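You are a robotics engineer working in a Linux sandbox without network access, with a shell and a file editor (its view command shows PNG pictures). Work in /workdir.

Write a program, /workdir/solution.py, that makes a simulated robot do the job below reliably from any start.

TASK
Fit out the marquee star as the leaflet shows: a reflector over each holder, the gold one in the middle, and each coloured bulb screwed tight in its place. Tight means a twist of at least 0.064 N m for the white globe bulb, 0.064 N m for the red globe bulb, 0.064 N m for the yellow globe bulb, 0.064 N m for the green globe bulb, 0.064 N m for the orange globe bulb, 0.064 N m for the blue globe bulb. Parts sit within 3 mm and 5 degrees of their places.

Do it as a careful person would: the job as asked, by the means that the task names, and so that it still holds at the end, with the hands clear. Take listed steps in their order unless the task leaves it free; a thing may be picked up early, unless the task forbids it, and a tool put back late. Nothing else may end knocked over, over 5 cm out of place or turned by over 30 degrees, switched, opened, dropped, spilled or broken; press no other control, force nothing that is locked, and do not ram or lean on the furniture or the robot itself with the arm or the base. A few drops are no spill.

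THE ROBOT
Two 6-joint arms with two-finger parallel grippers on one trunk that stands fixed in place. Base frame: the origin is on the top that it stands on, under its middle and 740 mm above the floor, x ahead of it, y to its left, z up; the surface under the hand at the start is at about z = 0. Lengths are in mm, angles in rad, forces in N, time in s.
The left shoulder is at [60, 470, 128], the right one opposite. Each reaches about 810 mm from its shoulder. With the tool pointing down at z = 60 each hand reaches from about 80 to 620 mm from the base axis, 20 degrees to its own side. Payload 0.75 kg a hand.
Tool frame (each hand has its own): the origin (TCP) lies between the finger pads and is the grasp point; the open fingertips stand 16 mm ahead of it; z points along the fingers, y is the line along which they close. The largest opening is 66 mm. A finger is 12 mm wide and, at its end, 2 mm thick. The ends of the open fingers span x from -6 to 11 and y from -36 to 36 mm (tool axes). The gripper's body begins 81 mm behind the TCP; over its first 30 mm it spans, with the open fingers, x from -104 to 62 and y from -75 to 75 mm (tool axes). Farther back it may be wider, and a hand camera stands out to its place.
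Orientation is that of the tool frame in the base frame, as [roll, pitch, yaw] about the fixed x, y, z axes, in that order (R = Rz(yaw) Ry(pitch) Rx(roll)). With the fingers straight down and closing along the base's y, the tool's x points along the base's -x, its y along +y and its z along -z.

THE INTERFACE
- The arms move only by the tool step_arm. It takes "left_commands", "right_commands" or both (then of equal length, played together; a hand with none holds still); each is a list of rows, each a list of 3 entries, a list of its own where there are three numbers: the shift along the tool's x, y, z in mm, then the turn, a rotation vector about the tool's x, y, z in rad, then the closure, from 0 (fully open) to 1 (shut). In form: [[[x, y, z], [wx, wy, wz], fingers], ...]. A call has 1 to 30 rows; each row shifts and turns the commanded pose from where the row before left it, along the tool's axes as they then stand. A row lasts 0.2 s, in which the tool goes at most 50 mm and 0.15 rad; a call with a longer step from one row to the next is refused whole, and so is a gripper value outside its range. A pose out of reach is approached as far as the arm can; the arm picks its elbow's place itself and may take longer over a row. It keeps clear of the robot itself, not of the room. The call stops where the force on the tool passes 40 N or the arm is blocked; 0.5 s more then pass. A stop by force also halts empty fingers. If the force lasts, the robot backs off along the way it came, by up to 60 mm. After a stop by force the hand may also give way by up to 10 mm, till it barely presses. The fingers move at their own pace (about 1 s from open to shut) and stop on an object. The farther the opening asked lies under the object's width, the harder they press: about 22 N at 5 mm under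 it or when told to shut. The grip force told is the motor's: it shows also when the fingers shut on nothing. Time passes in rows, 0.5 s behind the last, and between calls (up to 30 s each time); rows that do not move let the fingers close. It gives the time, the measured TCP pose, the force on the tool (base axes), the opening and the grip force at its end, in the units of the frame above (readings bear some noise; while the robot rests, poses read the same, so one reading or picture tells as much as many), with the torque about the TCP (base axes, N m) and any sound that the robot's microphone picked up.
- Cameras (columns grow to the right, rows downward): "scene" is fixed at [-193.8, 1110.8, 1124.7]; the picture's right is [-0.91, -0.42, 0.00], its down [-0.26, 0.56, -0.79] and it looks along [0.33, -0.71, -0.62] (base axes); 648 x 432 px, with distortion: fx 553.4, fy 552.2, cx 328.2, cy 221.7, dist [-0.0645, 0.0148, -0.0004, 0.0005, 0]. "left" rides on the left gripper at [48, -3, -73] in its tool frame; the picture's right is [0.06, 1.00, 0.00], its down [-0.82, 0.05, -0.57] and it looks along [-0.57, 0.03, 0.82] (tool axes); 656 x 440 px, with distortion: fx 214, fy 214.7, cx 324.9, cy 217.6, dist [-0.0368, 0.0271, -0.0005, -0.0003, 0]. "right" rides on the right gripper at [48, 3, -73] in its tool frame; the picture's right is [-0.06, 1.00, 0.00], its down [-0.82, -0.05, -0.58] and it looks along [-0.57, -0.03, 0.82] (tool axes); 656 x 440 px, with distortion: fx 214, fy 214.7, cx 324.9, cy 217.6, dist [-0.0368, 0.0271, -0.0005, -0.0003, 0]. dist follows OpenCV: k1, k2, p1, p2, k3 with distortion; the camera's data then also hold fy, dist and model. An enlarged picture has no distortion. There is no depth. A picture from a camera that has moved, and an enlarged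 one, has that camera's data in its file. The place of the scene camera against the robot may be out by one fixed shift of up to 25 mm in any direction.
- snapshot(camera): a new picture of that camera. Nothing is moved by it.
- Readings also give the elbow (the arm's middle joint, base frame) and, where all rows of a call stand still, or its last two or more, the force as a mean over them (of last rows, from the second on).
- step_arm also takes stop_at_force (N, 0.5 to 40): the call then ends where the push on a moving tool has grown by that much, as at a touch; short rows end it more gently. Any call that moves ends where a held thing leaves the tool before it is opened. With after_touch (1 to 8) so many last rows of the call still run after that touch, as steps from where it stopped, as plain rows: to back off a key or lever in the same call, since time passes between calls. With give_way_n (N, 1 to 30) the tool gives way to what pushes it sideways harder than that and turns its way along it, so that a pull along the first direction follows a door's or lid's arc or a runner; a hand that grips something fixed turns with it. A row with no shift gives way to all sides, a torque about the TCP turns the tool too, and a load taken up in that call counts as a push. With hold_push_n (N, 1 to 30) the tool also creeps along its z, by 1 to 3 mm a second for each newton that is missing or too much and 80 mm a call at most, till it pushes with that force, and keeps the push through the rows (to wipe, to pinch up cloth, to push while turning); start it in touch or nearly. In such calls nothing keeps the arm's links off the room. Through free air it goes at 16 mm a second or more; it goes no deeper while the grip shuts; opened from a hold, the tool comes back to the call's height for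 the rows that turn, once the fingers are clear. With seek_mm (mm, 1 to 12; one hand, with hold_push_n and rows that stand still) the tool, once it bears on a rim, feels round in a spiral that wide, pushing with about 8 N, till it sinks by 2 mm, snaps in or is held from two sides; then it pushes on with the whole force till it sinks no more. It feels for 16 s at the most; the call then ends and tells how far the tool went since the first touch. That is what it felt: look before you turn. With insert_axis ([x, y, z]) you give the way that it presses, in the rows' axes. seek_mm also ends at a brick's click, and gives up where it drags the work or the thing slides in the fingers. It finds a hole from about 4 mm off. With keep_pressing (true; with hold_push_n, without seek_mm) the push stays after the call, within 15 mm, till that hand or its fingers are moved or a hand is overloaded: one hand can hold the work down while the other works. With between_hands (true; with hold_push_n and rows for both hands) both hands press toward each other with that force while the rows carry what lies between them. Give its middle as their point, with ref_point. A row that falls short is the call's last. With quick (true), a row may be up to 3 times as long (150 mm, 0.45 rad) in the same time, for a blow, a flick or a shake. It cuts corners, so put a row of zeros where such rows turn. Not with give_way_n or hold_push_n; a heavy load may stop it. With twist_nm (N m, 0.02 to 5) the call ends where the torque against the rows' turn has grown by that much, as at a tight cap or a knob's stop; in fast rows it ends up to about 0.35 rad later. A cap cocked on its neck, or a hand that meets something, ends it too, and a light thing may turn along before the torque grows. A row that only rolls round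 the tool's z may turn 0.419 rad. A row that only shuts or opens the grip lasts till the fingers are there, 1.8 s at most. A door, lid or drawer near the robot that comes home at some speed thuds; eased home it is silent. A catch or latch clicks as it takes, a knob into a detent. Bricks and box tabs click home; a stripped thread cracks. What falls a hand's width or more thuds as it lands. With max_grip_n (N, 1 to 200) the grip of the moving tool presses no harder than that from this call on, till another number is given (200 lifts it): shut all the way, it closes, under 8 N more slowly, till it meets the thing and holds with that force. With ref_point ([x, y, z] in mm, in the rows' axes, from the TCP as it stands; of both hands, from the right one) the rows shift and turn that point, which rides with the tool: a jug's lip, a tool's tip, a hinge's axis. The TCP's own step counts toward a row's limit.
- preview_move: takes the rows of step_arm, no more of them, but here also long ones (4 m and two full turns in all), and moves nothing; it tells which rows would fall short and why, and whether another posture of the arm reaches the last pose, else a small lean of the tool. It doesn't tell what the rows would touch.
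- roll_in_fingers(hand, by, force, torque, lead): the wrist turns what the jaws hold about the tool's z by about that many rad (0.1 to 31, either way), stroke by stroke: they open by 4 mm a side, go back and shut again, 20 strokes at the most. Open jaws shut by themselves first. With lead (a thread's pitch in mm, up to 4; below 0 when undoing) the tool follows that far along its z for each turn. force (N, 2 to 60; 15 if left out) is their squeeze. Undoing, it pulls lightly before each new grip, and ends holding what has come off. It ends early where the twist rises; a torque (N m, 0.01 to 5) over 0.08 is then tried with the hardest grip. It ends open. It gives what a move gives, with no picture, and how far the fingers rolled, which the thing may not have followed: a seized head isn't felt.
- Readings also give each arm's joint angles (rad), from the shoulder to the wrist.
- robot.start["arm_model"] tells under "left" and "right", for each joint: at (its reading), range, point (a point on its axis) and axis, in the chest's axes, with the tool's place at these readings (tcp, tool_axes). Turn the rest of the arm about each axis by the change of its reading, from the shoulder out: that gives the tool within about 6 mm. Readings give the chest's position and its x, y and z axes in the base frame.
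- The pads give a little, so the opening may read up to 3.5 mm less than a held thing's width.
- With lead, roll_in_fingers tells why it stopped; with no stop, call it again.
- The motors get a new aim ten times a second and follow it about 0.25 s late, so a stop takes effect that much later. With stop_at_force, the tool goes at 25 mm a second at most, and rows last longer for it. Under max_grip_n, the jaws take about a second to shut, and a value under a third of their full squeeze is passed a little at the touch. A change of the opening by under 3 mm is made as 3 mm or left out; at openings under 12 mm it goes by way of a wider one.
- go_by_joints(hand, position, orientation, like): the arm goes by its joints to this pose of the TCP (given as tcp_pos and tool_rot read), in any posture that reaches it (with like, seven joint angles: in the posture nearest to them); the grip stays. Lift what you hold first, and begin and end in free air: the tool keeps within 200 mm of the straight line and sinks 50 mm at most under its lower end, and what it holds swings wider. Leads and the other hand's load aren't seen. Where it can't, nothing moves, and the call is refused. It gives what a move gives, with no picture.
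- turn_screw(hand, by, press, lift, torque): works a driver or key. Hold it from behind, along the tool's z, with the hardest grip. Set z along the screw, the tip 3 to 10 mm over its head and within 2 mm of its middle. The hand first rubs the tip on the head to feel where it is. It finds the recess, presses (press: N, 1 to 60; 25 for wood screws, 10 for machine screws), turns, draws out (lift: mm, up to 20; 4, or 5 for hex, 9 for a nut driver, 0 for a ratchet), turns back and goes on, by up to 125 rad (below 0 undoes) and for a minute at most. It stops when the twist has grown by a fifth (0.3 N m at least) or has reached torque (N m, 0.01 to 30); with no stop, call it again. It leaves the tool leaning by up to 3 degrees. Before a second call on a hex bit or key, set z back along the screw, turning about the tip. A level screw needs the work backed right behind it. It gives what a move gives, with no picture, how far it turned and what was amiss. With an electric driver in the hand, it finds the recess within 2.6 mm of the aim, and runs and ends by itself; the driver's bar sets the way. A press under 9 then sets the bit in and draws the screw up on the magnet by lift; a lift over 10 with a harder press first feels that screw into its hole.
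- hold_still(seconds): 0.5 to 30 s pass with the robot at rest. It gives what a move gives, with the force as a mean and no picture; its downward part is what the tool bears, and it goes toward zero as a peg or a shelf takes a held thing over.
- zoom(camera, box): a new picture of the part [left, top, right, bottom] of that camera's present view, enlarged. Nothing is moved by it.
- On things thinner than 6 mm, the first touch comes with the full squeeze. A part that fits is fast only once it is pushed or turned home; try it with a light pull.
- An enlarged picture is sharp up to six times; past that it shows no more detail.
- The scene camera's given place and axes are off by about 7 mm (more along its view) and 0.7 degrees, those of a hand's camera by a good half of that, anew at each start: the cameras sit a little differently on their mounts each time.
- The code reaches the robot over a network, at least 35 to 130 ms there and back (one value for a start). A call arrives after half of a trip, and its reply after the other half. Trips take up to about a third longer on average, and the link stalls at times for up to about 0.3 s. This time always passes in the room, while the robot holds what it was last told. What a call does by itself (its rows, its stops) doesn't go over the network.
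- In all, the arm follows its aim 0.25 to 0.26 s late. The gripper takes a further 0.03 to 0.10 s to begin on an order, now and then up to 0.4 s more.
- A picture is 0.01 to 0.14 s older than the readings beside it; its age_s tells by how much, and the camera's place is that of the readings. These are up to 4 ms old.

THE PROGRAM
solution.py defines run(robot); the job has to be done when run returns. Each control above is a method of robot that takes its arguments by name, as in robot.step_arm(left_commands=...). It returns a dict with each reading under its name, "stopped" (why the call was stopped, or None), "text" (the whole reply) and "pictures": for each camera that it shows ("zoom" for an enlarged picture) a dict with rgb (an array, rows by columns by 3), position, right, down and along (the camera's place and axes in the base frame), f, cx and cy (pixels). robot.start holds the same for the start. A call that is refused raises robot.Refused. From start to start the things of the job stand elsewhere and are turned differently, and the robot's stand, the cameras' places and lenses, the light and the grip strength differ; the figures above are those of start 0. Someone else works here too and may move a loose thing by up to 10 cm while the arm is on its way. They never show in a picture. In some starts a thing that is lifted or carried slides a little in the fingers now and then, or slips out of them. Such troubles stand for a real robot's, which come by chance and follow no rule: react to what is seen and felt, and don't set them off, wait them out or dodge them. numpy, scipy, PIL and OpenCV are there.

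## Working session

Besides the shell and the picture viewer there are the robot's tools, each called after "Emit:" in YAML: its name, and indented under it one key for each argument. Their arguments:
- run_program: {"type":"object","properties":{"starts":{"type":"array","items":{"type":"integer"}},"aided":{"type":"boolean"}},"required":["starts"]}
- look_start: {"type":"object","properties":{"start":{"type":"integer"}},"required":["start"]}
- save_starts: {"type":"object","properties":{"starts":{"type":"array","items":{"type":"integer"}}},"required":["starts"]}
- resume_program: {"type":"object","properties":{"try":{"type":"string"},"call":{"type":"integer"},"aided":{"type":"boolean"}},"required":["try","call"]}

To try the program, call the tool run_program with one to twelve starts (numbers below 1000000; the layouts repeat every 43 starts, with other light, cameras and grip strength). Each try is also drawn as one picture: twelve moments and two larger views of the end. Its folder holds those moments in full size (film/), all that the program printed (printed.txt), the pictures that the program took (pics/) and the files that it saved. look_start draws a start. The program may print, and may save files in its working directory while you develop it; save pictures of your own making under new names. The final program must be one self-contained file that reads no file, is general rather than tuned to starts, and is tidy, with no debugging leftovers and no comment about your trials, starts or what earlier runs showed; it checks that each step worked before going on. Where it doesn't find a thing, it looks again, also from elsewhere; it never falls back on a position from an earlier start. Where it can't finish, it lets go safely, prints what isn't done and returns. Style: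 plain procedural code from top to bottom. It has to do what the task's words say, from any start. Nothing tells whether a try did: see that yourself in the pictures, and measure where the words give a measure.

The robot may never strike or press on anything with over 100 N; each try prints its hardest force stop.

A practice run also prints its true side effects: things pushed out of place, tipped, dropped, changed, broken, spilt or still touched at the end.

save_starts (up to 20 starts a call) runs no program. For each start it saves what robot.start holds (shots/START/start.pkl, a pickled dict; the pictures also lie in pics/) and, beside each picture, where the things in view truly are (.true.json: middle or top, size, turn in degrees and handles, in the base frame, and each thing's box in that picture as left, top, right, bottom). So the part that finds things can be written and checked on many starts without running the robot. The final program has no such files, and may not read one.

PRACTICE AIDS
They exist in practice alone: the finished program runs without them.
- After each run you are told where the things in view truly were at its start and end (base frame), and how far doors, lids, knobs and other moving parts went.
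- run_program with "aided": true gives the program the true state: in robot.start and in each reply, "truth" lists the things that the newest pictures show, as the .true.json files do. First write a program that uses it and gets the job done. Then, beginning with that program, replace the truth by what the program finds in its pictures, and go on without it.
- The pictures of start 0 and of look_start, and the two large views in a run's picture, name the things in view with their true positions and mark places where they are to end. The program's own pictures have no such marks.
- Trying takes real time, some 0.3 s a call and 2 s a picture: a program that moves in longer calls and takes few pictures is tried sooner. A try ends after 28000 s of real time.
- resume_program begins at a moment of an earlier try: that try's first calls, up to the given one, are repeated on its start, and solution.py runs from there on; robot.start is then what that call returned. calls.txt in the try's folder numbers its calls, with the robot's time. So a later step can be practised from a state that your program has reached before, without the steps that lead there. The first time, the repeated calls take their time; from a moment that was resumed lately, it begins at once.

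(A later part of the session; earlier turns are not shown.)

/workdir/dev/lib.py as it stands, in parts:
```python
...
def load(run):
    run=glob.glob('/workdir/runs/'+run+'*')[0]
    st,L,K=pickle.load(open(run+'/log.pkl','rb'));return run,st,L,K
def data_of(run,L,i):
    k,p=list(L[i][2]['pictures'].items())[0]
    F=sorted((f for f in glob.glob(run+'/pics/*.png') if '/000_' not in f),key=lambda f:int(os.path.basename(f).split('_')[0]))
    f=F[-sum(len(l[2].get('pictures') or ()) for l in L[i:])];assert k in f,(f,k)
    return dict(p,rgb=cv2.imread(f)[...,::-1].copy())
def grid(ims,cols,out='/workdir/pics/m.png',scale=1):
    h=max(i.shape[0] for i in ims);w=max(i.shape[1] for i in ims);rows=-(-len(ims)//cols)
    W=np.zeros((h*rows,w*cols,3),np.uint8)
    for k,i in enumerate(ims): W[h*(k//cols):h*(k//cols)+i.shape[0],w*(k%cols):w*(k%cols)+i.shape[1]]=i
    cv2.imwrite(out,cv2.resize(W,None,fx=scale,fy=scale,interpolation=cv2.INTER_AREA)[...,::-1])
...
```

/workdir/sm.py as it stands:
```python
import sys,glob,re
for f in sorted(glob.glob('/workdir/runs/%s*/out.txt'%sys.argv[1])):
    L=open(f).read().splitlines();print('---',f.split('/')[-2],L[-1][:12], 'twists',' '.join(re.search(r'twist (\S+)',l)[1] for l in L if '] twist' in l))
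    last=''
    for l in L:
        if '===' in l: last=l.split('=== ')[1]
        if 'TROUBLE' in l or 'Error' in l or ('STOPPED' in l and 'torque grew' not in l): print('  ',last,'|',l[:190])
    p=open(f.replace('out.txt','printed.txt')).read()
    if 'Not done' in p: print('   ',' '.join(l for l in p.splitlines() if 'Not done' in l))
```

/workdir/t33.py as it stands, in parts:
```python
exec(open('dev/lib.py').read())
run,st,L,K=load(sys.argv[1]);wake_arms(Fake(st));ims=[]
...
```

Emit:
run_program:
  starts: [17,5,14,0,4,23]

```text
start 17: the program ran to its end; ended at 1177 s after 975 calls; force stops 3, the hardest at 44 N; side effects: none; picture: runs/022_start17/film.png
truly, at the start (base frame, mm): gold reflector middle [374.0, 273.0, 20.0], turned -90.0 degrees; silver reflector middle [469.0, 273.0, 20.0], turned -90.0 degrees; silver reflector middle [279.0, 168.0, 20.0], turned -90.0 degrees; silver reflector middle [374.0, 168.0, 20.0], turned -90.0 degrees; silver reflector middle [495.0, 154.0, 20.0], turned 7.0 degrees; silver reflector middle [279.0, 273.0, 20.0], turned -90.0 degrees; white globe bulb middle [374.0, -367.0, 42.0], turned -90.0 degrees; red globe bulb middle [374.0, -262.0, 42.0], turned -90.0 degrees; yellow globe bulb middle [469.0, -367.0, 42.0], turned -90.0 degrees; green globe bulb middle [469.0, -262.0, 42.0], turned -90.0 degrees; orange globe bulb middle [279.0, -262.0, 42.0], turned -90.0 degrees; blue globe bulb middle [409.0, -439.0, 19.0], turned -92.0 degrees; marquee star middle [376.0, -47.0, 32.0], turned -90.0 degrees; black project board middle [374.0, -47.0, 13.0], turned -90.0 degrees; marquee star leaflet middle [648.0, -86.0, 133.0], turned -91.0 degrees
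truly, at the end (base frame, mm): gold reflector middle [352.0, -50.0, 45.0], turned -43.0 degrees; silver reflector middle [284.0, -97.0, 45.0], turned 31.0 degrees; silver reflector middle [378.0, 27.0, 45.0], turned 163.0 degrees; silver reflector middle [434.0, -52.0, 45.0], turned 3.0 degrees; silver reflector middle [376.0, -128.0, 45.0], turned 3.0 degrees; silver reflector middle [286.0, -1.0, 45.0], turned -103.0 degrees; white globe bulb middle [352.0, -50.0, 68.0], turned -110.0 degrees; red globe bulb middle [434.0, -52.0, 68.0], turned -171.0 degrees; yellow globe bulb middle [379.0, 27.0, 68.0], turned 169.0 degrees; green globe bulb middle [286.0, -1.0, 68.0], turned -41.0 degrees; orange globe bulb middle [284.0, -97.0, 68.0], turned -59.0 degrees; blue globe bulb middle [409.0, -439.0, 19.0], turned -92.0 degrees; blue t-shirt middle [353.0, 484.0, 46.0], its own corners (two of the hem, then the upper outer ends) [[311.0, 386.0, 2.0], [329.0, 418.0, 1.0], [392.0, 387.0, 30.0], [379.0, 388.0, 4.0]], the middle of its top edge [374.0, 543.0, 79.0], 12% lying open; marquee star middle [376.0, -51.0, 32.0], turned -91.0 degrees; black project board middle [374.0, -47.0, 13.0], turned -90.0 degrees
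fit_reflector: the part does not show in the fingers
fit_reflector: the part is no longer where it was
fit_bulb: the part does not show in the fingers
fit_bulb: the part does not show in the fingers
fit_bulb: the part does not show in the fingers
fit_bulb: the fingers did not close on the bulb
fit_bulb: the bulb is no longer where it was
fit_bulb: the bulb is no longer where it was
fit_bulb: the bulb is no longer where it was
fit_bulb: the bulb is no longer where it was
fit_bulb: the bulb is no longer where it was
fit_bulb: the bulb is no longer where it was
fit_bulb: the bulb is no longer where it was
fit_bulb: the bulb is no longer where it was
Not done: the blue bulb.

start 5: the program ran to its end; ended at 1287 s after 1047 calls; force stops 1, the hardest at 44 N; side effects: none; picture: runs/022_start5/film.png
truly, at the start (base frame, mm): gold reflector middle [374.0, 273.0, 20.0], turned -90.0 degrees; silver reflector middle [540.0, 308.0, 17.0], turned -84.0 degrees; silver reflector middle [216.0, 268.0, 20.0], turned -1.0 degrees; silver reflector middle [374.0, 168.0, 20.0], turned -90.0 degrees; silver reflector middle [469.0, 168.0, 20.0], turned -90.0 degrees; silver reflector middle [279.0, 273.0, 20.0], turned -90.0 degrees; white globe bulb middle [438.0, -442.0, 20.0], turned 126.0 degrees; red globe bulb middle [360.0, -201.0, 35.0], turned 102.0 degrees; yellow globe bulb middle [512.0, -300.0, 31.0], turned -179.0 degrees; green globe bulb middle [469.0, -262.0, 42.0], turned -90.0 degrees; orange globe bulb middle [279.0, -262.0, 42.0], turned -90.0 degrees; blue globe bulb middle [277.0, -464.0, 20.0], turned -111.0 degrees; marquee star middle [376.0, -47.0, 32.0], turned -90.0 degrees; black project board middle [374.0, -47.0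, 13.0], turned -90.0 degrees; marquee star leaflet middle [644.0, -47.0, 133.0], turned -90.0 degrees; blue t-shirt middle [353.0, 485.0, 46.0], its own corners (two of the hem, then the upper outer ends) [[310.0, 386.0, 2.0], [328.0, 418.0, 1.0], [392.0, 388.0, 30.0], [378.0, 389.0, 4.0]], the middle of its top edge [374.0, 543.0, 79.0], 12% lying open
truly, at the end (base frame, mm): gold reflector middle [350.0, -48.0, 45.0], turned -112.0 degrees; silver reflector middle [282.0, -94.0, 45.0], turned 36.0 degrees; silver reflector middle [432.0, -51.0, 45.0], turned 61.0 degrees; silver reflector middle [373.0, -128.0, 45.0], turned 4.0 degrees; silver reflector middle [286.0, 2.0, 45.0], turned -140.0 degrees; silver reflector middle [378.0, 29.0, 45.0], turned -164.0 degrees; white globe bulb middle [350.0, -49.0, 68.0], turned -121.0 degrees; red globe bulb middle [432.0, -52.0, 68.0], turned 87.0 degrees; yellow globe bulb middle [379.0, 28.0, 68.0], turned -121.0 degrees; green globe bulb middle [286.0, 2.0, 68.0], turned 36.0 degrees; orange globe bulb middle [277.0, -87.0, 67.0], turned -65.0 degrees; blue globe bulb middle [373.0, -128.0, 68.0], turned -156.0 degrees; blue t-shirt middle [353.0, 485.0, 46.0], its own corners (two of the hem, then the upper outer ends) [[310.0, 386.0, 2.0], [328.0, 418.0, 1.0], [392.0, 388.0, 30.0], [378.0, 389.0, 4.0]], the middle of its top edge [374.0, 543.0, 79.0], 12% lying open; marquee star middle [375.0, -50.0, 32.0], turned -92.0 degrees; black project board middle [374.0, -47.0, 13.0], turned -90.0 degrees
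fit_reflector: the reflector did not go over its holder
fit_bulb: the part does not show in the fingers
fit_bulb: the bulb does not stand in its holder
fit_bulb: the bulb is no longer where it was
fit_bulb: the part does not show in the fingers
fit_bulb: the part does not show in the fingers
fit_bulb: the bulb is no longer where it was
fit_bulb: the bulb is no longer where it was
fit_bulb: the bulb is no longer where it was
fit_bulb: the bulb is no longer where it was
fit_bulb: the bulb is no longer where it was
fit_bulb: the bulb is no longer where it was
Not done: the orange bulb.

start 14: the program ran to its end; ended at 1598 s after 1343 calls; force stops 0; side effects: none; picture: runs/022_start14/film.png
truly, at the start (base frame, mm): gold reflector middle [203.0, 304.0, 15.0], turned -46.0 degrees; silver reflector middle [542.0, 254.0, 16.0], turned -104.0 degrees; silver reflector middle [290.0, 147.0, 20.0], turned -80.0 degrees; silver reflector middle [379.0, 155.0, 20.0], turned -6.0 degrees; silver reflector middle [469.0, 168.0, 20.0], turned -90.0 degrees; silver reflector middle [279.0, 273.0, 20.0], turned -90.0 degrees; white globe bulb middle [374.0, -367.0, 42.0], turned -90.0 degrees; red globe bulb middle [374.0, -262.0, 42.0], turned -90.0 degrees; yellow globe bulb middle [527.0, -402.0, 31.0], turned -113.0 degrees; green globe bulb middle [534.0, -212.0, 31.0], turned 57.0 degrees; orange globe bulb middle [279.0, -262.0, 42.0], turned -90.0 degrees; blue globe bulb middle [365.0, -462.0, 20.0], turned -28.0 degrees; marquee star middle [376.0, -47.0, 32.0], turned -90.0 degrees; black project board middle [374.0, -47.0, 13.0], turned -90.0 degrees; marquee star leaflet middle [648.0, -65.0, 133.0], turned -90.0 degrees; blue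 t-shirt middle [353.0, 485.0, 46.0], its own corners (two of the hem, then the upper outer ends) [[310.0, 386.0, 2.0], [328.0, 418.0, 1.0], [392.0, 388.0, 30.0], [378.0, 389.0, 4.0]], the middle of its top edge [374.0, 543.0, 79.0], 12% lying open
truly, at the end (base frame, mm): gold reflector middle [350.0, -49.0, 45.0], turned 75.0 degrees; silver reflector middle [373.0, -128.0, 45.0], turned -169.0 degrees; silver reflector middle [283.0, -95.0, 45.0], turned 39.0 degrees; silver reflector middle [433.0, -53.0, 45.0], turned 89.0 degrees; silver reflector middle [287.0, 1.0, 45.0], turned -166.0 degrees; silver reflector middle [379.0, 27.0, 45.0], turned -164.0 degrees; white globe bulb middle [351.0, -49.0, 68.0], turned -33.0 degrees; red globe bulb middle [433.0, -53.0, 68.0], turned -57.0 degrees; yellow globe bulb middle [379.0, 27.0, 75.0], turned 139.0 degrees; green globe bulb middle [534.0, -212.0, 31.0], turned 57.0 degrees; orange globe bulb middle [283.0, -95.0, 68.0], turned -92.0 degrees; blue globe bulb middle [364.0, -97.0, 63.0], turned -160.0 degrees; blue t-shirt middle [353.0, 485.0, 46.0], its own corners (two of the hem, then the upper outer ends) [[310.0, 386.0, 2.0], [328.0, 418.0, 1.0], [392.0, 388.0, 30.0], [378.0, 389.0, 4.0]], the middle of its top edge [374.0, 543.0, 79.0], 12% lying open; marquee star middle [375.0, -50.0, 32.0], turned -92.0 degrees; black project board middle [374.0, -47.0, 13.0], turned -90.0 degrees
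fit_bulb: the bulb does not stand in its holder
fit_bulb: the bulb is no longer where it was
fit_bulb: the grip no longer serves
fit_bulb: the bulb does not stand in its holder
fit_bulb: the part cannot be got at
fit_bulb: the part cannot be got at
fit_bulb: the bulb is no longer where it was
fit_bulb: the part does not show in the fingers
fit_bulb: the bulb is no longer where it was
fit_bulb: the bulb is no longer where it was
fit_bulb: the part cannot be got at
fit_bulb: the part cannot be got at
fit_bulb: the bulb does not stand in its holder
fit_bulb: the part is no longer where it was
fit_bulb: the bulb is no longer where it was
fit_bulb: the bulb is no longer where it was
fit_bulb: the bulb is no longer where it was
fit_bulb: the bulb is no longer where it was
fit_bulb: the bulb is no longer where it was
fit_bulb: the bulb is no longer where it was
fit_bulb: the part cannot be got at
fit_bulb: the part cannot be got at
fit_bulb: the bulb is no longer where it was
fit_bulb: the bulb is no longer where it was
fit_bulb: the bulb is no longer where it was
fit_bulb: the bulb is no longer where it was
fit_bulb: the bulb is no longer where it was
fit_bulb: the bulb is no longer where it was
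fit_bulb: the part cannot be got at
fit_bulb: the part cannot be got at
fit_bulb: the bulb is no longer where it was
fit_bulb: the bulb is no longer where it was
Not done: the red bulb.
Not done: the yellow bulb.
Not done: the green bulb.
Not done: the blue bulb.

start 0: the program ran to its end; ended at 1230 s after 1063 calls; force stops 3, the hardest at 40 N; side effects: none; picture: runs/022_start0/film.png
truly, at the start (base frame, mm): gold reflector middle [542.0, 235.0, 16.0], turned 14.0 degrees; silver reflector middle [469.0, 273.0, 20.0], turned -90.0 degrees; silver reflector middle [279.0, 168.0, 20.0], turned -90.0 degrees; silver reflector middle [374.0, 168.0, 20.0], turned -90.0 degrees; silver reflector middle [469.0, 168.0, 20.0], turned -90.0 degrees; silver reflector middle [204.0, 256.0, 15.0], turned -70.0 degrees; white globe bulb middle [361.0, -440.0, 20.0], turned 12.0 degrees; red globe bulb middle [339.0, -231.0, 33.0], turned 86.0 degrees; yellow globe bulb middle [500.0, -414.0, 31.0], turned -106.0 degrees; green globe bulb middle [469.0, -262.0, 42.0], turned -90.0 degrees; orange globe bulb middle [529.0, -345.0, 31.0], turned 88.0 degrees; blue globe bulb middle [220.0, -433.0, 20.0], turned 79.0 degrees; marquee star middle [376.0, -47.0, 32.0], turned -90.0 degrees; black project board middle [374.0, -47.0, 13.0], turned -90.0 degrees; marquee star leaflet middle [647.0, -63.0, 133.0], turned -89.0 degrees; blue t-shirt middle [353.0, 485.0, 46.0], its own corners (two of the hem, then the upper outer ends) [[310.0, 386.0, 2.0], [328.0, 418.0, 1.0], [392.0, 388.0, 30.0], [378.0, 389.0, 4.0]], the middle of its top edge [374.0, 543.0, 79.0], 12% lying open
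truly, at the end (base frame, mm): gold reflector middle [352.0, -51.0, 45.0], turned -46.0 degrees; silver reflector middle [285.0, -97.0, 45.0], turned -6.0 degrees; silver reflector middle [379.0, 25.0, 45.0], turned -11.0 degrees; silver reflector middle [434.0, -54.0, 45.0], turned 16.0 degrees; silver reflector middle [375.0, -130.0, 45.0], turned 41.0 degrees; white globe bulb middle [352.0, -51.0, 68.0], turned -67.0 degrees; red globe bulb middle [434.0, -54.0, 68.0], turned -44.0 degrees; orange globe bulb middle [296.0, -102.0, 68.0], turned 166.0 degrees; blue globe bulb middle [220.0, -433.0, 20.0], turned 79.0 degrees; blue t-shirt middle [353.0, 485.0, 46.0], its own corners (two of the hem, then the upper outer ends) [[310.0, 386.0, 2.0], [328.0, 418.0, 1.0], [392.0, 388.0, 30.0], [378.0, 389.0, 4.0]], the middle of its top edge [374.0, 543.0, 79.0], 12% lying open; marquee star middle [376.0, -52.0, 32.0], turned -91.0 degrees
as blocked (upper arm on something outside); the commanded pose is now the measured one
fit_bulb: stopped in row 4 (right hand): the arm was blocked (upper arm on something outside); the commanded pose is now the measured one
fit_bulb: stopped in row 3 (right hand): the force on the tool passed its limit at 40 N (the readings are from after the stop); the commanded pose is now the measured one
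fit_bulb: stopped in row 3 (right hand): the arm was blocked (upper arm on something outside); the commanded pose is now the measured one
fit_bulb: stopped in row 3 (right hand): the arm was blocked (upper arm on something outside); the commanded pose is now the measured one
fit_bulb: stopped in row 3 (right hand): the arm was blocked (upper arm on something outside); the commanded pose is now the measured one
fit_bulb: stopped in row 3 (right hand): the arm was blocked (upper arm on something outside); the commanded pose is now the measured one
fit_bulb: stopped in row 3 (right hand): the force on the tool passed its limit at 40 N (the readings are from after the stop); the commanded pose is now the measured one
fit_bulb: stopped in row 3 (right hand): the arm was blocked (upper arm on something outside); the commanded pose is now the measured one
fit_bulb: stopped in row 3 (right hand): the arm was blocked (upper arm on something outside); the commanded pose is now the measured one
fit_bulb: stopped in row 3 (right hand): the arm was blocked (upper arm on something outside); the commanded pose is now the measured one
fit_bulb: stopped in row 3 (right hand): the arm was blocked (upper arm on something outside); the commanded pose is now the measured one
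fit_bulb: stopped in row 3 (right hand): the arm was blocked (upper arm on something outside); the commanded pose is now the measured one
fit_bulb: stopped in row 4 (right hand): the force on the tool passed its limit at 40 N (the readings are from after the stop); the commanded pose is now the measured one
fit_bulb: stopped in row 3 (right hand): the arm was blocked (upper arm on something outside); the commanded pose is now the measured one
fit_bulb: stopped in row 3 (right hand): the arm was blocked (upper arm on something outside); the commanded pose is now the measured one
fit_bulb: stopped in row 3 (right hand): the arm was blocked (upper arm on something outside); the commanded pose is now the measured one
Not done: the yellow bulb.
Not done: the green bulb.
Not done: the orange bulb.
Not done: the blue bulb.

start 4: the program ran to its end; ended at 1072 s after 875 calls; force stops 8, the hardest at 57 N; side effects: none; picture: runs/022_start4/film.png
truly, at the start (base frame, mm): gold reflector middle [374.0, 273.0, 20.0], turned -90.0 degrees; silver reflector middle [469.0, 273.0, 20.0], turned -90.0 degrees; silver reflector middle [211.0, 329.0, 15.0], turned 72.0 degrees; silver reflector middle [374.0, 168.0, 20.0], turned -90.0 degrees; silver reflector middle [469.0, 168.0, 20.0], turned -90.0 degrees; silver reflector middle [279.0, 273.0, 20.0], turned -90.0 degrees; white globe bulb middle [315.0, -489.0, 16.0], turned -70.0 degrees; red globe bulb middle [359.0, -218.0, 28.0], turned 139.0 degrees; yellow globe bulb middle [521.0, -388.0, 30.0], turned 136.0 degrees; green globe bulb middle [511.0, -262.0, 33.0], turned -34.0 degrees; orange globe bulb middle [279.0, -262.0, 42.0], turned -90.0 degrees; blue globe bulb middle [271.0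, -535.0, 17.0], turned 109.0 degrees; marquee star middle [376.0, -47.0, 32.0], turned -90.0 degrees; black project board middle [374.0, -47.0, 13.0], turned -90.0 degrees; marquee star leaflet middle [647.0, -35.0, 133.0], turned -90.0 degrees; blue t-shirt middle [353.0, 485.0, 46.0], its own corners (two of the hem, then the upper outer ends) [[310.0, 386.0, 2.0], [328.0, 418.0, 1.0], [392.0, 388.0, 30.0], [378.0, 389.0, 4.0]], the middle of its top edge [374.0, 543.0, 79.0], 12% lying open
truly, at the end (base frame, mm): gold reflector middle [368.0, -86.0, 45.0], turned -32.0 degrees; silver reflector middle [294.0, -121.0, 45.0], turned 100.0 degrees; silver reflector middle [312.0, -27.0, 45.0], turned -153.0 degrees; silver reflector middle [377.0, -167.0, 45.0], turned 11.0 degrees; silver reflector middle [407.0, -15.0, 45.0], turned -91.0 degrees; silver reflector middle [448.0, -102.0, 45.0], turned 127.0 degrees; white globe bulb middle [368.0, -86.0, 68.0], turned -96.0 degrees; red globe bulb middle [448.0, -102.0, 68.0], turned 127.0 degrees; yellow globe bulb middle [408.0, -15.0, 68.0], turned -133.0 degrees; green globe bulb middle [421.0, 65.0, 27.0], turned -5.0 degrees; orange globe bulb middle [294.0, -121.0, 68.0], turned -77.0 degrees; blue globe bulb middle [271.0, -535.0, 17.0], turned 109.0 degrees; blue t-shirt middle [353.0, 485.0, 46.0], its own corners (two of the hem, then the upper outer ends) [[310.0, 386.0, 2.0], [328.0, 418.0, 1.0], [392.0, 388.0, 30.0], [378.0, 389.0, 4.0]], the middle of its top edge [374.0, 543.0, 79.0], 12% lying open; marquee star middle [392.0, -91.0, 32.0], turned -101.0 degrees; black project board middle [374.0, -47.0, 13.0], turned -90.0 degrees
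fit_bulb: the bulb does not stand in its holder
fit_bulb: the bulb is no longer where it was
fit_bulb: the bulb does not stand in its holder
fit_bulb: the part cannot be got at
fit_bulb: stopped in row 9 (right hand): the force on the tool passed its limit at 57 N (the readings are from after the stop); the commanded pose is now the measured one
fit_bulb: stopped in row 9 (right hand): the force on the tool passed its limit at 54 N (the readings are from after the stop); the commanded pose is now the measured one
fit_bulb: the bulb is no longer where it was
fit_bulb: the bulb is no longer where it was
fit_bulb: the part cannot be got at
fit_bulb: the part cannot be got at
fit_bulb: stopped in row 9 (right hand): the force on the tool passed its limit at 50 N (the readings are from after the stop); the commanded pose is now the measured one
fit_bulb: stopped in row 9 (right hand): the force on the tool passed its limit at 49 N (the readings are from after the stop); the commanded pose is now the measured one
fit_bulb: the part cannot be got at
fit_bulb: the part cannot be got at
fit_bulb: stopped in row 9 (right hand): the force on the tool passed its limit at 49 N (the readings are from after the stop); the commanded pose is now the measured one
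fit_bulb: stopped in row 9 (right hand): the force on the tool passed its limit at 45 N (the readings are from after the stop); the commanded pose is now the measured one
fit_bulb: the bulb is no longer where it was
fit_bulb: the bulb is no longer where it was
fit_bulb: the part cannot be got at
fit_bulb: the part cannot be got at
fit_bulb: stopped in row 9 (right hand): the force on the tool passed its limit at 51 N (the readings are from after the stop); the commanded pose is now the measured one
fit_bulb: stopped in row 9 (right hand): the force on the tool passed its limit at 51 N (the readings are from after the stop); the commanded pose is now the measured one
fit_bulb: the bulb is no longer where it was
fit_bulb: the bulb is no longer where it was
Not done: the yellow bulb.
Not done: the green bulb.
Not done: the blue bulb.

start 23: the program ran to its end; ended at 1898 s after 1536 calls; force stops 0; side effects: none; picture: runs/022_start23/film.png
truly, at the start (base frame, mm): gold reflector middle [374.0, 273.0, 20.0], turned -90.0 degrees; silver reflector middle [469.0, 273.0, 20.0], turned -90.0 degrees; silver reflector middle [290.0, 149.0, 20.0], turned -73.0 degrees; silver reflector middle [374.0, 168.0, 20.0], turned -90.0 degrees; silver reflector middle [469.0, 168.0, 20.0], turned -90.0 degrees; silver reflector middle [279.0, 273.0, 20.0], turned -90.0 degrees; white globe bulb middle [436.0, -541.0, 17.0], turned 127.0 degrees; red globe bulb middle [374.0, -262.0, 42.0], turned -90.0 degrees; yellow globe bulb middle [575.0, -348.0, 16.0], turned 16.0 degrees; green globe bulb middle [456.0, -190.0, 35.0], turned 7.0 degrees; orange globe bulb middle [514.0, -299.0, 30.0], turned 162.0 degrees; blue globe bulb middle [282.0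, -437.0, 20.0], turned 83.0 degrees; marquee star middle [376.0, -47.0, 32.0], turned -90.0 degrees; black project board middle [374.0, -47.0, 13.0], turned -90.0 degrees; marquee star leaflet middle [648.0, -8.0, 133.0], turned -91.0 degrees
truly, at the end (base frame, mm): gold reflector middle [353.0, -46.0, 45.0], turned -30.0 degrees; silver reflector middle [286.0, -94.0, 45.0], turned 94.0 degrees; silver reflector middle [288.0, 2.0, 45.0], turned -95.0 degrees; silver reflector middle [436.0, -47.0, 45.0], turned -68.0 degrees; silver reflector middle [379.0, 31.0, 45.0], turned -54.0 degrees; silver reflector middle [378.0, -125.0, 45.0], turned 135.0 degrees; white globe bulb middle [353.0, -47.0, 68.0], turned -90.0 degrees; red globe bulb middle [435.0, -48.0, 68.0], turned -42.0 degrees; yellow globe bulb middle [380.0, 31.0, 68.0], turned 172.0 degrees; green globe bulb middle [288.0, 2.0, 68.0], turned -12.0 degrees; orange globe bulb middle [46.0, -122.0, 16.0], turned -123.0 degrees; blue globe bulb middle [378.0, -125.0, 68.0], turned -159.0 degrees; blue t-shirt middle [353.0, 484.0, 46.0], its own corners (two of the hem, then the upper outer ends) [[311.0, 386.0, 2.0], [329.0, 418.0, 1.0], [392.0, 387.0, 30.0], [379.0, 388.0, 4.0]], the middle of its top edge [374.0, 543.0, 79.0], 12% lying open; marquee star middle [378.0, -47.0, 32.0], turned -91.0 degrees; black project board middle [374.0, -47.0, 13.0], turned -90.0 degrees
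fit_reflector: the reflector did not go over its holder
fit_reflector: the part is no longer where it was
fit_reflector: stopped in row 1 (right hand): the held thing left the tool; the commanded pose is now the measured one
fit_reflector: the grip no longer serves
fit_bulb: stopped in row 5 (right hand): the arm was blocked (hand on something outside); the commanded pose is now the measured one
fit_bulb: the part does not show in the fingers
fit_bulb: the part does not show in the fingers
fit_bulb: the bulb is no longer where it was
fit_bulb: the fingers did not close on the part
fit_bulb: the bulb is no longer where it was
fit_bulb: the bulb is no longer where it was
fit_bulb: the bulb is no longer where it was
fit_bulb: the bulb is no longer where it was
fit_bulb: the bulb is no longer where it was
Not done: the orange bulb.
```

```bash
cd /workdir; du -sh runs; df -h . | tail -1; python3 sm.py 022 | cut -c1-150 | awk '{k=$1$2$3$6$7$8$9$10$11; if(k!=p) print; p=k}' | head -120
```

```text
2.4G	runs
/dev/vda        252G  4.2G   77G   6% /
--- 022_start0 [1062 1229]  twists 0.23 0.27
   fit_bulb 3 | [394 425] TROUBLE fit_bulb the part has slipped out
   fit_bulb 3 | [422 462] TROUBLE fit_bulb the part cannot be got at
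   fit_bulb 1 | [485 528] TROUBLE fit_bulb the part has slipped out
   fit_bulb 1 | [573 637] TROUBLE fit_bulb the part does not show in the fingers
   fit_bulb 2 | [590 660] TROUBLE fit_bulb the part does not show in the fingers
   fit_bulb 2 | [638 706] STOPPED step_arm stopped in row 1 (right hand): the held thing left the tool; the commanded pose is now the measured one
   fit_bulb 2 | [638 708] TROUBLE fit_bulb the part has slipped out
   fit_bulb 4 | [676 747] TROUBLE fit_bulb the part does not show in the fingers
   fit_bulb 4 | [728 798] STOPPED step_arm stopped in row 1 (right hand): the held thing left the tool; the commanded pose is now the measured one
   fit_bulb 4 | [728 800] TROUBLE fit_bulb the part has slipped out
   fit_bulb 5 | [746 822] TROUBLE fit_bulb the fingers did not close on the part
   fit_bulb 4 | [789 882] TROUBLE fit_bulb the bulb is no longer where it was
   fit_bulb 2 | [972 1104] TROUBLE fit_bulb the part cannot be got at
   fit_bulb 3 | [987 1129] TROUBLE fit_bulb the part cannot be got at
   fit_bulb 5 | [1011 1162] TROUBLE fit_bulb the fingers did not close on the part
   fit_bulb 5 | [1021 1175] STOPPED step_arm stopped in row 2 (right hand): the arm was blocked (upper arm on something outside); the commanded pose i
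   fit_bulb 5 | [1021 1176] TROUBLE fit_bulb stopped in row 2 (right hand): the arm was blocked (upper arm on something outside); the commanded pose i
   fit_bulb 4 | [1022 1176] STOPPED step_arm stopped in row 4 (right hand): the arm was blocked (upper arm on something outside); the commanded pose i
   fit_bulb 4 | [1022 1178] TROUBLE fit_bulb stopped in row 4 (right hand): the arm was blocked (upper arm on something outside); the commanded pose i
   fit_bulb 4 | [1023 1178] STOPPED step_arm stopped in row 3 (right hand): the force on the tool passed its limit at 40 N (the readings are from afte
   fit_bulb 4 | [1023 1179] TROUBLE fit_bulb stopped in row 3 (right hand): the force on the tool passed its limit at 40 N (the readings are from afte
   fit_bulb 2 | [1024 1179] STOPPED step_arm stopped in row 3 (right hand): the arm was blocked (upper arm on something outside); the commanded pose i
   fit_bulb 2 | [1024 1180] TROUBLE fit_bulb stopped in row 3 (right hand): the arm was blocked (upper arm on something outside); the commanded pose i
   fit_bulb 2 | [1025 1180] STOPPED step_arm stopped in row 3 (right hand): the arm was blocked (upper arm on something outside); the commanded pose i
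   fit_bulb 2 | [1025 1182] TROUBLE fit_bulb stopped in row 3 (right hand): the arm was blocked (upper arm on something outside); the commanded pose i
   fit_bulb 3 | [1026 1182] STOPPED step_arm stopped in row 3 (right hand): the arm was blocked (upper arm on something outside); the commanded pose i
   fit_bulb 3 | [1026 1183] TROUBLE fit_bulb stopped in row 3 (right hand): the arm was blocked (upper arm on something outside); the commanded pose i
   fit_bulb 3 | [1027 1183] STOPPED step_arm stopped in row 3 (right hand): the arm was blocked (upper arm on something outside); the commanded pose i
   fit_bulb 3 | [1027 1184] TROUBLE fit_bulb stopped in row 3 (right hand): the arm was blocked (upper arm on something outside); the commanded pose i
   fit_bulb 5 | [1034 1191] STOPPED step_arm stopped in row 3 (right hand): the force on the tool passed its limit at 40 N (the readings are from afte
   fit_bulb 5 | [1034 1193] TROUBLE fit_bulb stopped in row 3 (right hand): the force on the tool passed its limit at 40 N (the readings are from afte
   fit_bulb 5 | [1041 1200] STOPPED step_arm stopped in row 3 (right hand): the arm was blocked (upper arm on something outside); the commanded pose i
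   fit_bulb 5 | [1041 1201] TROUBLE fit_bulb stopped in row 3 (right hand): the arm was blocked (upper arm on something outside); the commanded pose i
   fit_bulb 4 | [1042 1201] STOPPED step_arm stopped in row 3 (right hand): the arm was blocked (upper arm on something outside); the commanded pose i
   fit_bulb 4 | [1042 1202] TROUBLE fit_bulb stopped in row 3 (right hand): the arm was blocked (upper arm on something outside); the commanded pose i
   fit_bulb 4 | [1043 1202] STOPPED step_arm stopped in row 3 (right hand): the arm was blocked (upper arm on something outside); the commanded pose i
   fit_bulb 4 | [1043 1204] TROUBLE fit_bulb stopped in row 3 (right hand): the arm was blocked (upper arm on something outside); the commanded pose i
   fit_bulb 2 | [1044 1204] STOPPED step_arm stopped in row 3 (right hand): the arm was blocked (upper arm on something outside); the commanded pose i
   fit_bulb 2 | [1044 1205] TROUBLE fit_bulb stopped in row 3 (right hand): the arm was blocked (upper arm on something outside); the commanded pose i
   fit_bulb 2 | [1045 1205] STOPPED step_arm stopped in row 3 (right hand): the arm was blocked (upper arm on something outside); the commanded pose i
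   fit_bulb 2 | [1045 1206] TROUBLE fit_bulb stopped in row 3 (right hand): the arm was blocked (upper arm on something outside); the commanded pose i
   fit_bulb 3 | [1046 1206] STOPPED step_arm stopped in row 4 (right hand): the force on the tool passed its limit at 40 N (the readings are from afte
   fit_bulb 3 | [1046 1208] TROUBLE fit_bulb stopped in row 4 (right hand): the force on the tool passed its limit at 40 N (the readings are from afte
   fit_bulb 3 | [1047 1208] STOPPED step_arm stopped in row 3 (right hand): the arm was blocked (upper arm on something outside); the commanded pose i
   fit_bulb 3 | [1047 1209] TROUBLE fit_bulb stopped in row 3 (right hand): the arm was blocked (upper arm on something outside); the commanded pose i
   fit_bulb 5 | [1054 1216] STOPPED step_arm stopped in row 3 (right hand): the arm was blocked (upper arm on something outside); the commanded pose i
   fit_bulb 5 | [1054 1218] TROUBLE fit_bulb stopped in row 3 (right hand): the arm was blocked (upper arm on something outside); the commanded pose i
   fit_bulb 5 | [1061 1224] STOPPED step_arm stopped in row 3 (right hand): the arm was blocked (upper arm on something outside); the commanded pose i
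   fit_bulb 5 | [1061 1226] TROUBLE fit_bulb stopped in row 3 (right hand): the arm was blocked (upper arm on something outside); the commanded pose i
    Not done: the yellow bulb. Not done: the green bulb. Not done: the orange bulb. Not done: the blue bulb.
--- 022_start14 [1342 1595]  twists 0.17 0.24 0.23
   fit_bulb 1 | [360 411] TROUBLE fit_bulb the bulb does not stand in its holder
   fit_bulb 1 | [383 444] TROUBLE fit_bulb the bulb is no longer where it was
   fit_bulb 2 | [523 590] TROUBLE fit_bulb the grip no longer serves
   fit_bulb 2 | [578 663] TROUBLE fit_bulb the bulb does not stand in its holder
   fit_bulb 3 | [586 675] TROUBLE fit_bulb the part cannot be got at
   fit_bulb 5 | [600 692] TROUBLE fit_bulb the bulb is no longer where it was
   fit_bulb 5 | [637 739] TROUBLE fit_bulb the part does not show in the fingers
   fit_bulb 1 | [648 753] TROUBLE fit_bulb the bulb is no longer where it was
   fit_bulb 3 | [680 795] TROUBLE fit_bulb the part cannot be got at
   fit_bulb 5 | [742 852] TROUBLE fit_bulb the bulb does not stand in its holder
   fit_bulb 5 | [771 896] TROUBLE fit_bulb the part is no longer where it was
   fit_bulb 2 | [843 985] TROUBLE fit_bulb the bulb is no longer where it was
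   fit_bulb 1 | [917 1077] TROUBLE fit_bulb the bulb is no longer where it was
   fit_bulb 5 | [945 1111] TROUBLE fit_bulb the bulb is no longer where it was
   fit_bulb 3 | [978 1151] TROUBLE fit_bulb the part cannot be got at
   fit_bulb 2 | [1057 1248] TROUBLE fit_bulb the bulb is no longer where it was
   fit_bulb 1 | [1131 1338] TROUBLE fit_bulb the bulb is no longer where it was
   fit_bulb 5 | [1159 1373] TROUBLE fit_bulb the bulb is no longer where it was
   fit_bulb 3 | [1192 1411] TROUBLE fit_bulb the part cannot be got at
   fit_bulb 2 | [1271 1507] TROUBLE fit_bulb the bulb is no longer where it was
    Not done: the red bulb. Not done: the yellow bulb. Not done: the green bulb. Not done: the blue bulb.
--- 022_start17 [974 1175] = twists 0.24 0.32 0.23 0.31 0.27
   fit_reflector 2 | [154 166] TROUBLE fit_reflector the part does not show in the fingers
   fit_reflector 3 | [228 224] TROUBLE fit_reflector the part is no longer where it was
   fit_bulb 0 | [368 392] TROUBLE fit_bulb the part does not show in the fingers
   fit_bulb 1 | [459 510] TROUBLE fit_bulb the part does not show in the fingers
   fit_bulb 2 | [554 640] TROUBLE fit_bulb the part does not show in the fingers
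   fit_bulb 3 | [668 784] STOPPED step_arm stopped in row 4 (left hand): the force on the tool passed its limit at 44 N (the readings are from after t
   fit_bulb 3 | [670 787] STOPPED step_arm stopped in row 2 (left hand): the force on the tool passed its limit at 42 N (the readings are from after t
   fit_bulb 3 | [671 788] STOPPED step_arm stopped in row 4 (left hand): the force on the tool passed its limit at 40 N (the readings are from after t
   fit_bulb 3 | [672 794] TROUBLE fit_bulb the fingers did not close on the bulb
   fit_bulb 5 | [790 942] TROUBLE fit_bulb the bulb is no longer where it was
    Not done: the blue bulb.
--- 022_start23 [1535 1896]  twists 0.23 0.28 0.29 0.37 0.22
   fit_reflector 5 | [129 139] TROUBLE fit_reflector the reflector did not go over its holder
   fit_reflector 5 | [141 166] TROUBLE fit_reflector the part is no longer where it was
   fit_reflector 1 | [152 185] STOPPED step_arm stopped in row 1 (right hand): the held thing left the tool; the commanded pose is now the measured on
   fit_reflector 1 | [152 186] TROUBLE fit_reflector stopped in row 1 (right hand): the held thing left the tool; the commanded pose is now the measur
   fit_reflector 4 | [229 253] TROUBLE fit_reflector the grip no longer serves
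   fit_bulb 0 | [484 560] STOPPED step_arm stopped in row 5 (right hand): the arm was blocked (hand on something outside); the commanded pose is now t
   fit_bulb 0 | [484 562] TROUBLE fit_bulb stopped in row 5 (right hand): the arm was blocked (hand on something outside); the commanded pose is now t
   fit_bulb 3 | [664 781] TROUBLE fit_bulb the part does not show in the fingers
   fit_bulb 4 | [828 997] TROUBLE fit_bulb the part does not show in the fingers
   fit_bulb 4 | [905 1099] TROUBLE fit_bulb the bulb is no longer where it was
   fit_bulb 4 | [1171 1448] TROUBLE fit_bulb the fingers did not close on the part
   fit_bulb 4 | [1245 1539] TROUBLE fit_bulb the bulb is no longer where it was
    Not done: the orange bulb.
--- 022_start4 [874 1070] = twists 0.24 0.20 0.28 0.06
   fit_bulb 2 | [498 574] STOPPED step_arm stopped in row 6 (left hand): the held thing left the tool; the commanded pose is now the measured one
   fit_bulb 2 | [502 581] TROUBLE fit_bulb the bulb does not stand in its holder
   fit_bulb 2 | [525 613] TROUBLE fit_bulb the bulb is no longer where it was
   fit_bulb 3 | [621 739] TROUBLE fit_bulb the bulb does not stand in its holder
   fit_bulb 3 | [646 772] TROUBLE fit_bulb the part cannot be got at
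   fit_bulb 5 | [656 786] STOPPED step_arm stopped in row 9 (right hand): the force on the tool passed its limit at 57 N (the readings are from after 
   fit_bulb 5 | [656 789] TROUBLE fit_bulb stopped in row 9 (right hand): the force on the tool passed its limit at 57 N (the readings are from after 
   fit_bulb 5 | [664 794] STOPPED step_arm stopped in row 9 (right hand): the force on the tool passed its limit at 54 N (the readings are from after 
   fit_bulb 5 | [664 798] TROUBLE fit_bulb stopped in row 9 (right hand): the force on the tool passed its limit at 54 N (the readings are from after 
   fit_bulb 2 | [668 804] TROUBLE fit_bulb the bulb is no longer where it was
   fit_bulb 3 | [697 842] TROUBLE fit_bulb the part cannot be got at
   fit_bulb 5 | [713 860] STOPPED step_arm stopped in row 9 (right hand): the force on the tool passed its limit at 50 N (the readings are from after 
   fit_bulb 5 | [713 864] TROUBLE fit_bulb stopped in row 9 (right hand): the force on the tool passed its limit at 50 N (the readings are from after 
   fit_bulb 5 | [721 869] STOPPED step_arm stopped in row 9 (right hand): the force on the tool passed its limit at 49 N (the readings are from after 
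   fit_bulb 5 | [721 873] TROUBLE fit_bulb stopped in row 9 (right hand): the force on the tool passed its limit at 49 N (the readings are from after 
   fit_bulb 3 | [729 883] TROUBLE fit_bulb the part cannot be got at
   fit_bulb 5 | [745 902] STOPPED step_arm stopped in row 9 (right hand): the force on the tool passed its limit at 49 N (the readings are from after 
   fit_bulb 5 | [745 905] TROUBLE fit_bulb stopped in row 9 (right hand): the force on the tool passed its limit at 49 N (the readings are from after 
   fit_bulb 5 | [753 910] STOPPED step_arm stopped in row 9 (right hand): the force on the tool passed its limit at 45 N (the readings are from after 
   fit_bulb 5 | [753 914] TROUBLE fit_bulb stopped in row 9 (right hand): the force on the tool passed its limit at 45 N (the readings are from after 
```

```bash
cd /workdir; cat > ctx.py <<'EOF'
import sys,glob,re
f=glob.glob('/workdir/runs/%s*/out.txt'%sys.argv[1])[0];a,b=int(sys.argv[2]),int(sys.argv[3]);skip=sys.argv[4] if len(sys.argv)>4 else ' look '
for l in open(f):
    m=re.match(r'\[(\d+) ',l)
    if m and a<=int(m[1])<=b and not re.search(skip,l): print(l.rstrip()[:150])
EOF
cat > fails.py <<'EOF'
exec(open('dev/lib.py').read())
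import re
# fails.py RUN 'text' cols scale [back]: last enlarged picture before each such trouble
ims=[]
for d in sorted(glob.glob('runs/%s*'%sys.argv[1])):
    run,st,L,K=load(d[5:]);seen=0
    for l in open(d+'/out.txt'):
        if 'TROUBLE' in l and sys.argv[2] in l:
            i=int(re.match(r'\[(\d+)',l)[1])-1
            while not L[i][2].get('pictures'): i-=1
            seen+=1
            if seen>int(sys.argv[5]) : continue
            im=data_of(run,L,i)['rgb'];cv2.putText(im,'%s:%d'%(d.split('start')[1],i),(5,30),0,1.1,(0,255,0),2);ims.append(im)
grid(ims,int(sys.argv[3]),scale=float(sys.argv[4]))
EOF
python3 fails.py 022 'does not show in the fingers' 4 0.65 9; python3 ctx.py 022_start17 345 368
```

```text
[346 378] refit 345 [34 34 18 20]
[346 378] grip [ 2.73 -0.02  7.9 ] [-29.89  -0.53 -48.88] tilt 0.9
[349 382] refit 348 [32 34 20 20]
[349 382] grip [ 2.73 -0.04  7.92] [-29.99  -0.62 -48.81] tilt 0.5
[349 382] line up [ -2.4   -0.39 -21.56] aside 1.56
[352 383] refit 351 [33 34 16 20]
[352 383] grip [ 2.81 -0.05  7.83] [-29.74  -0.61 -48.97] tilt 0.3
[352 383] line up [ 1.58  1.71 -5.44] aside 3.18
[362 390] refit 361 [31 34 17 20]
[362 390] grip [ 2.75 -0.04  7.91] [-29.78  -0.57 -48.95] tilt 0.3
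[362 390] line up [ 0.22  0.19 -1.58] aside 0.54
[365 391] refit 364 [33 34 16 20]
[365 391] grip [ 2.8  -0.06  7.84] [-29.67  -0.52 -49.01] tilt 0.3
[365 391] set in: globe [-0.79 -1.19 35.03] tip [-0.93 -1.14 -0.77]
[368 392] TROUBLE fit_bulb the part does not show in the fingers
```

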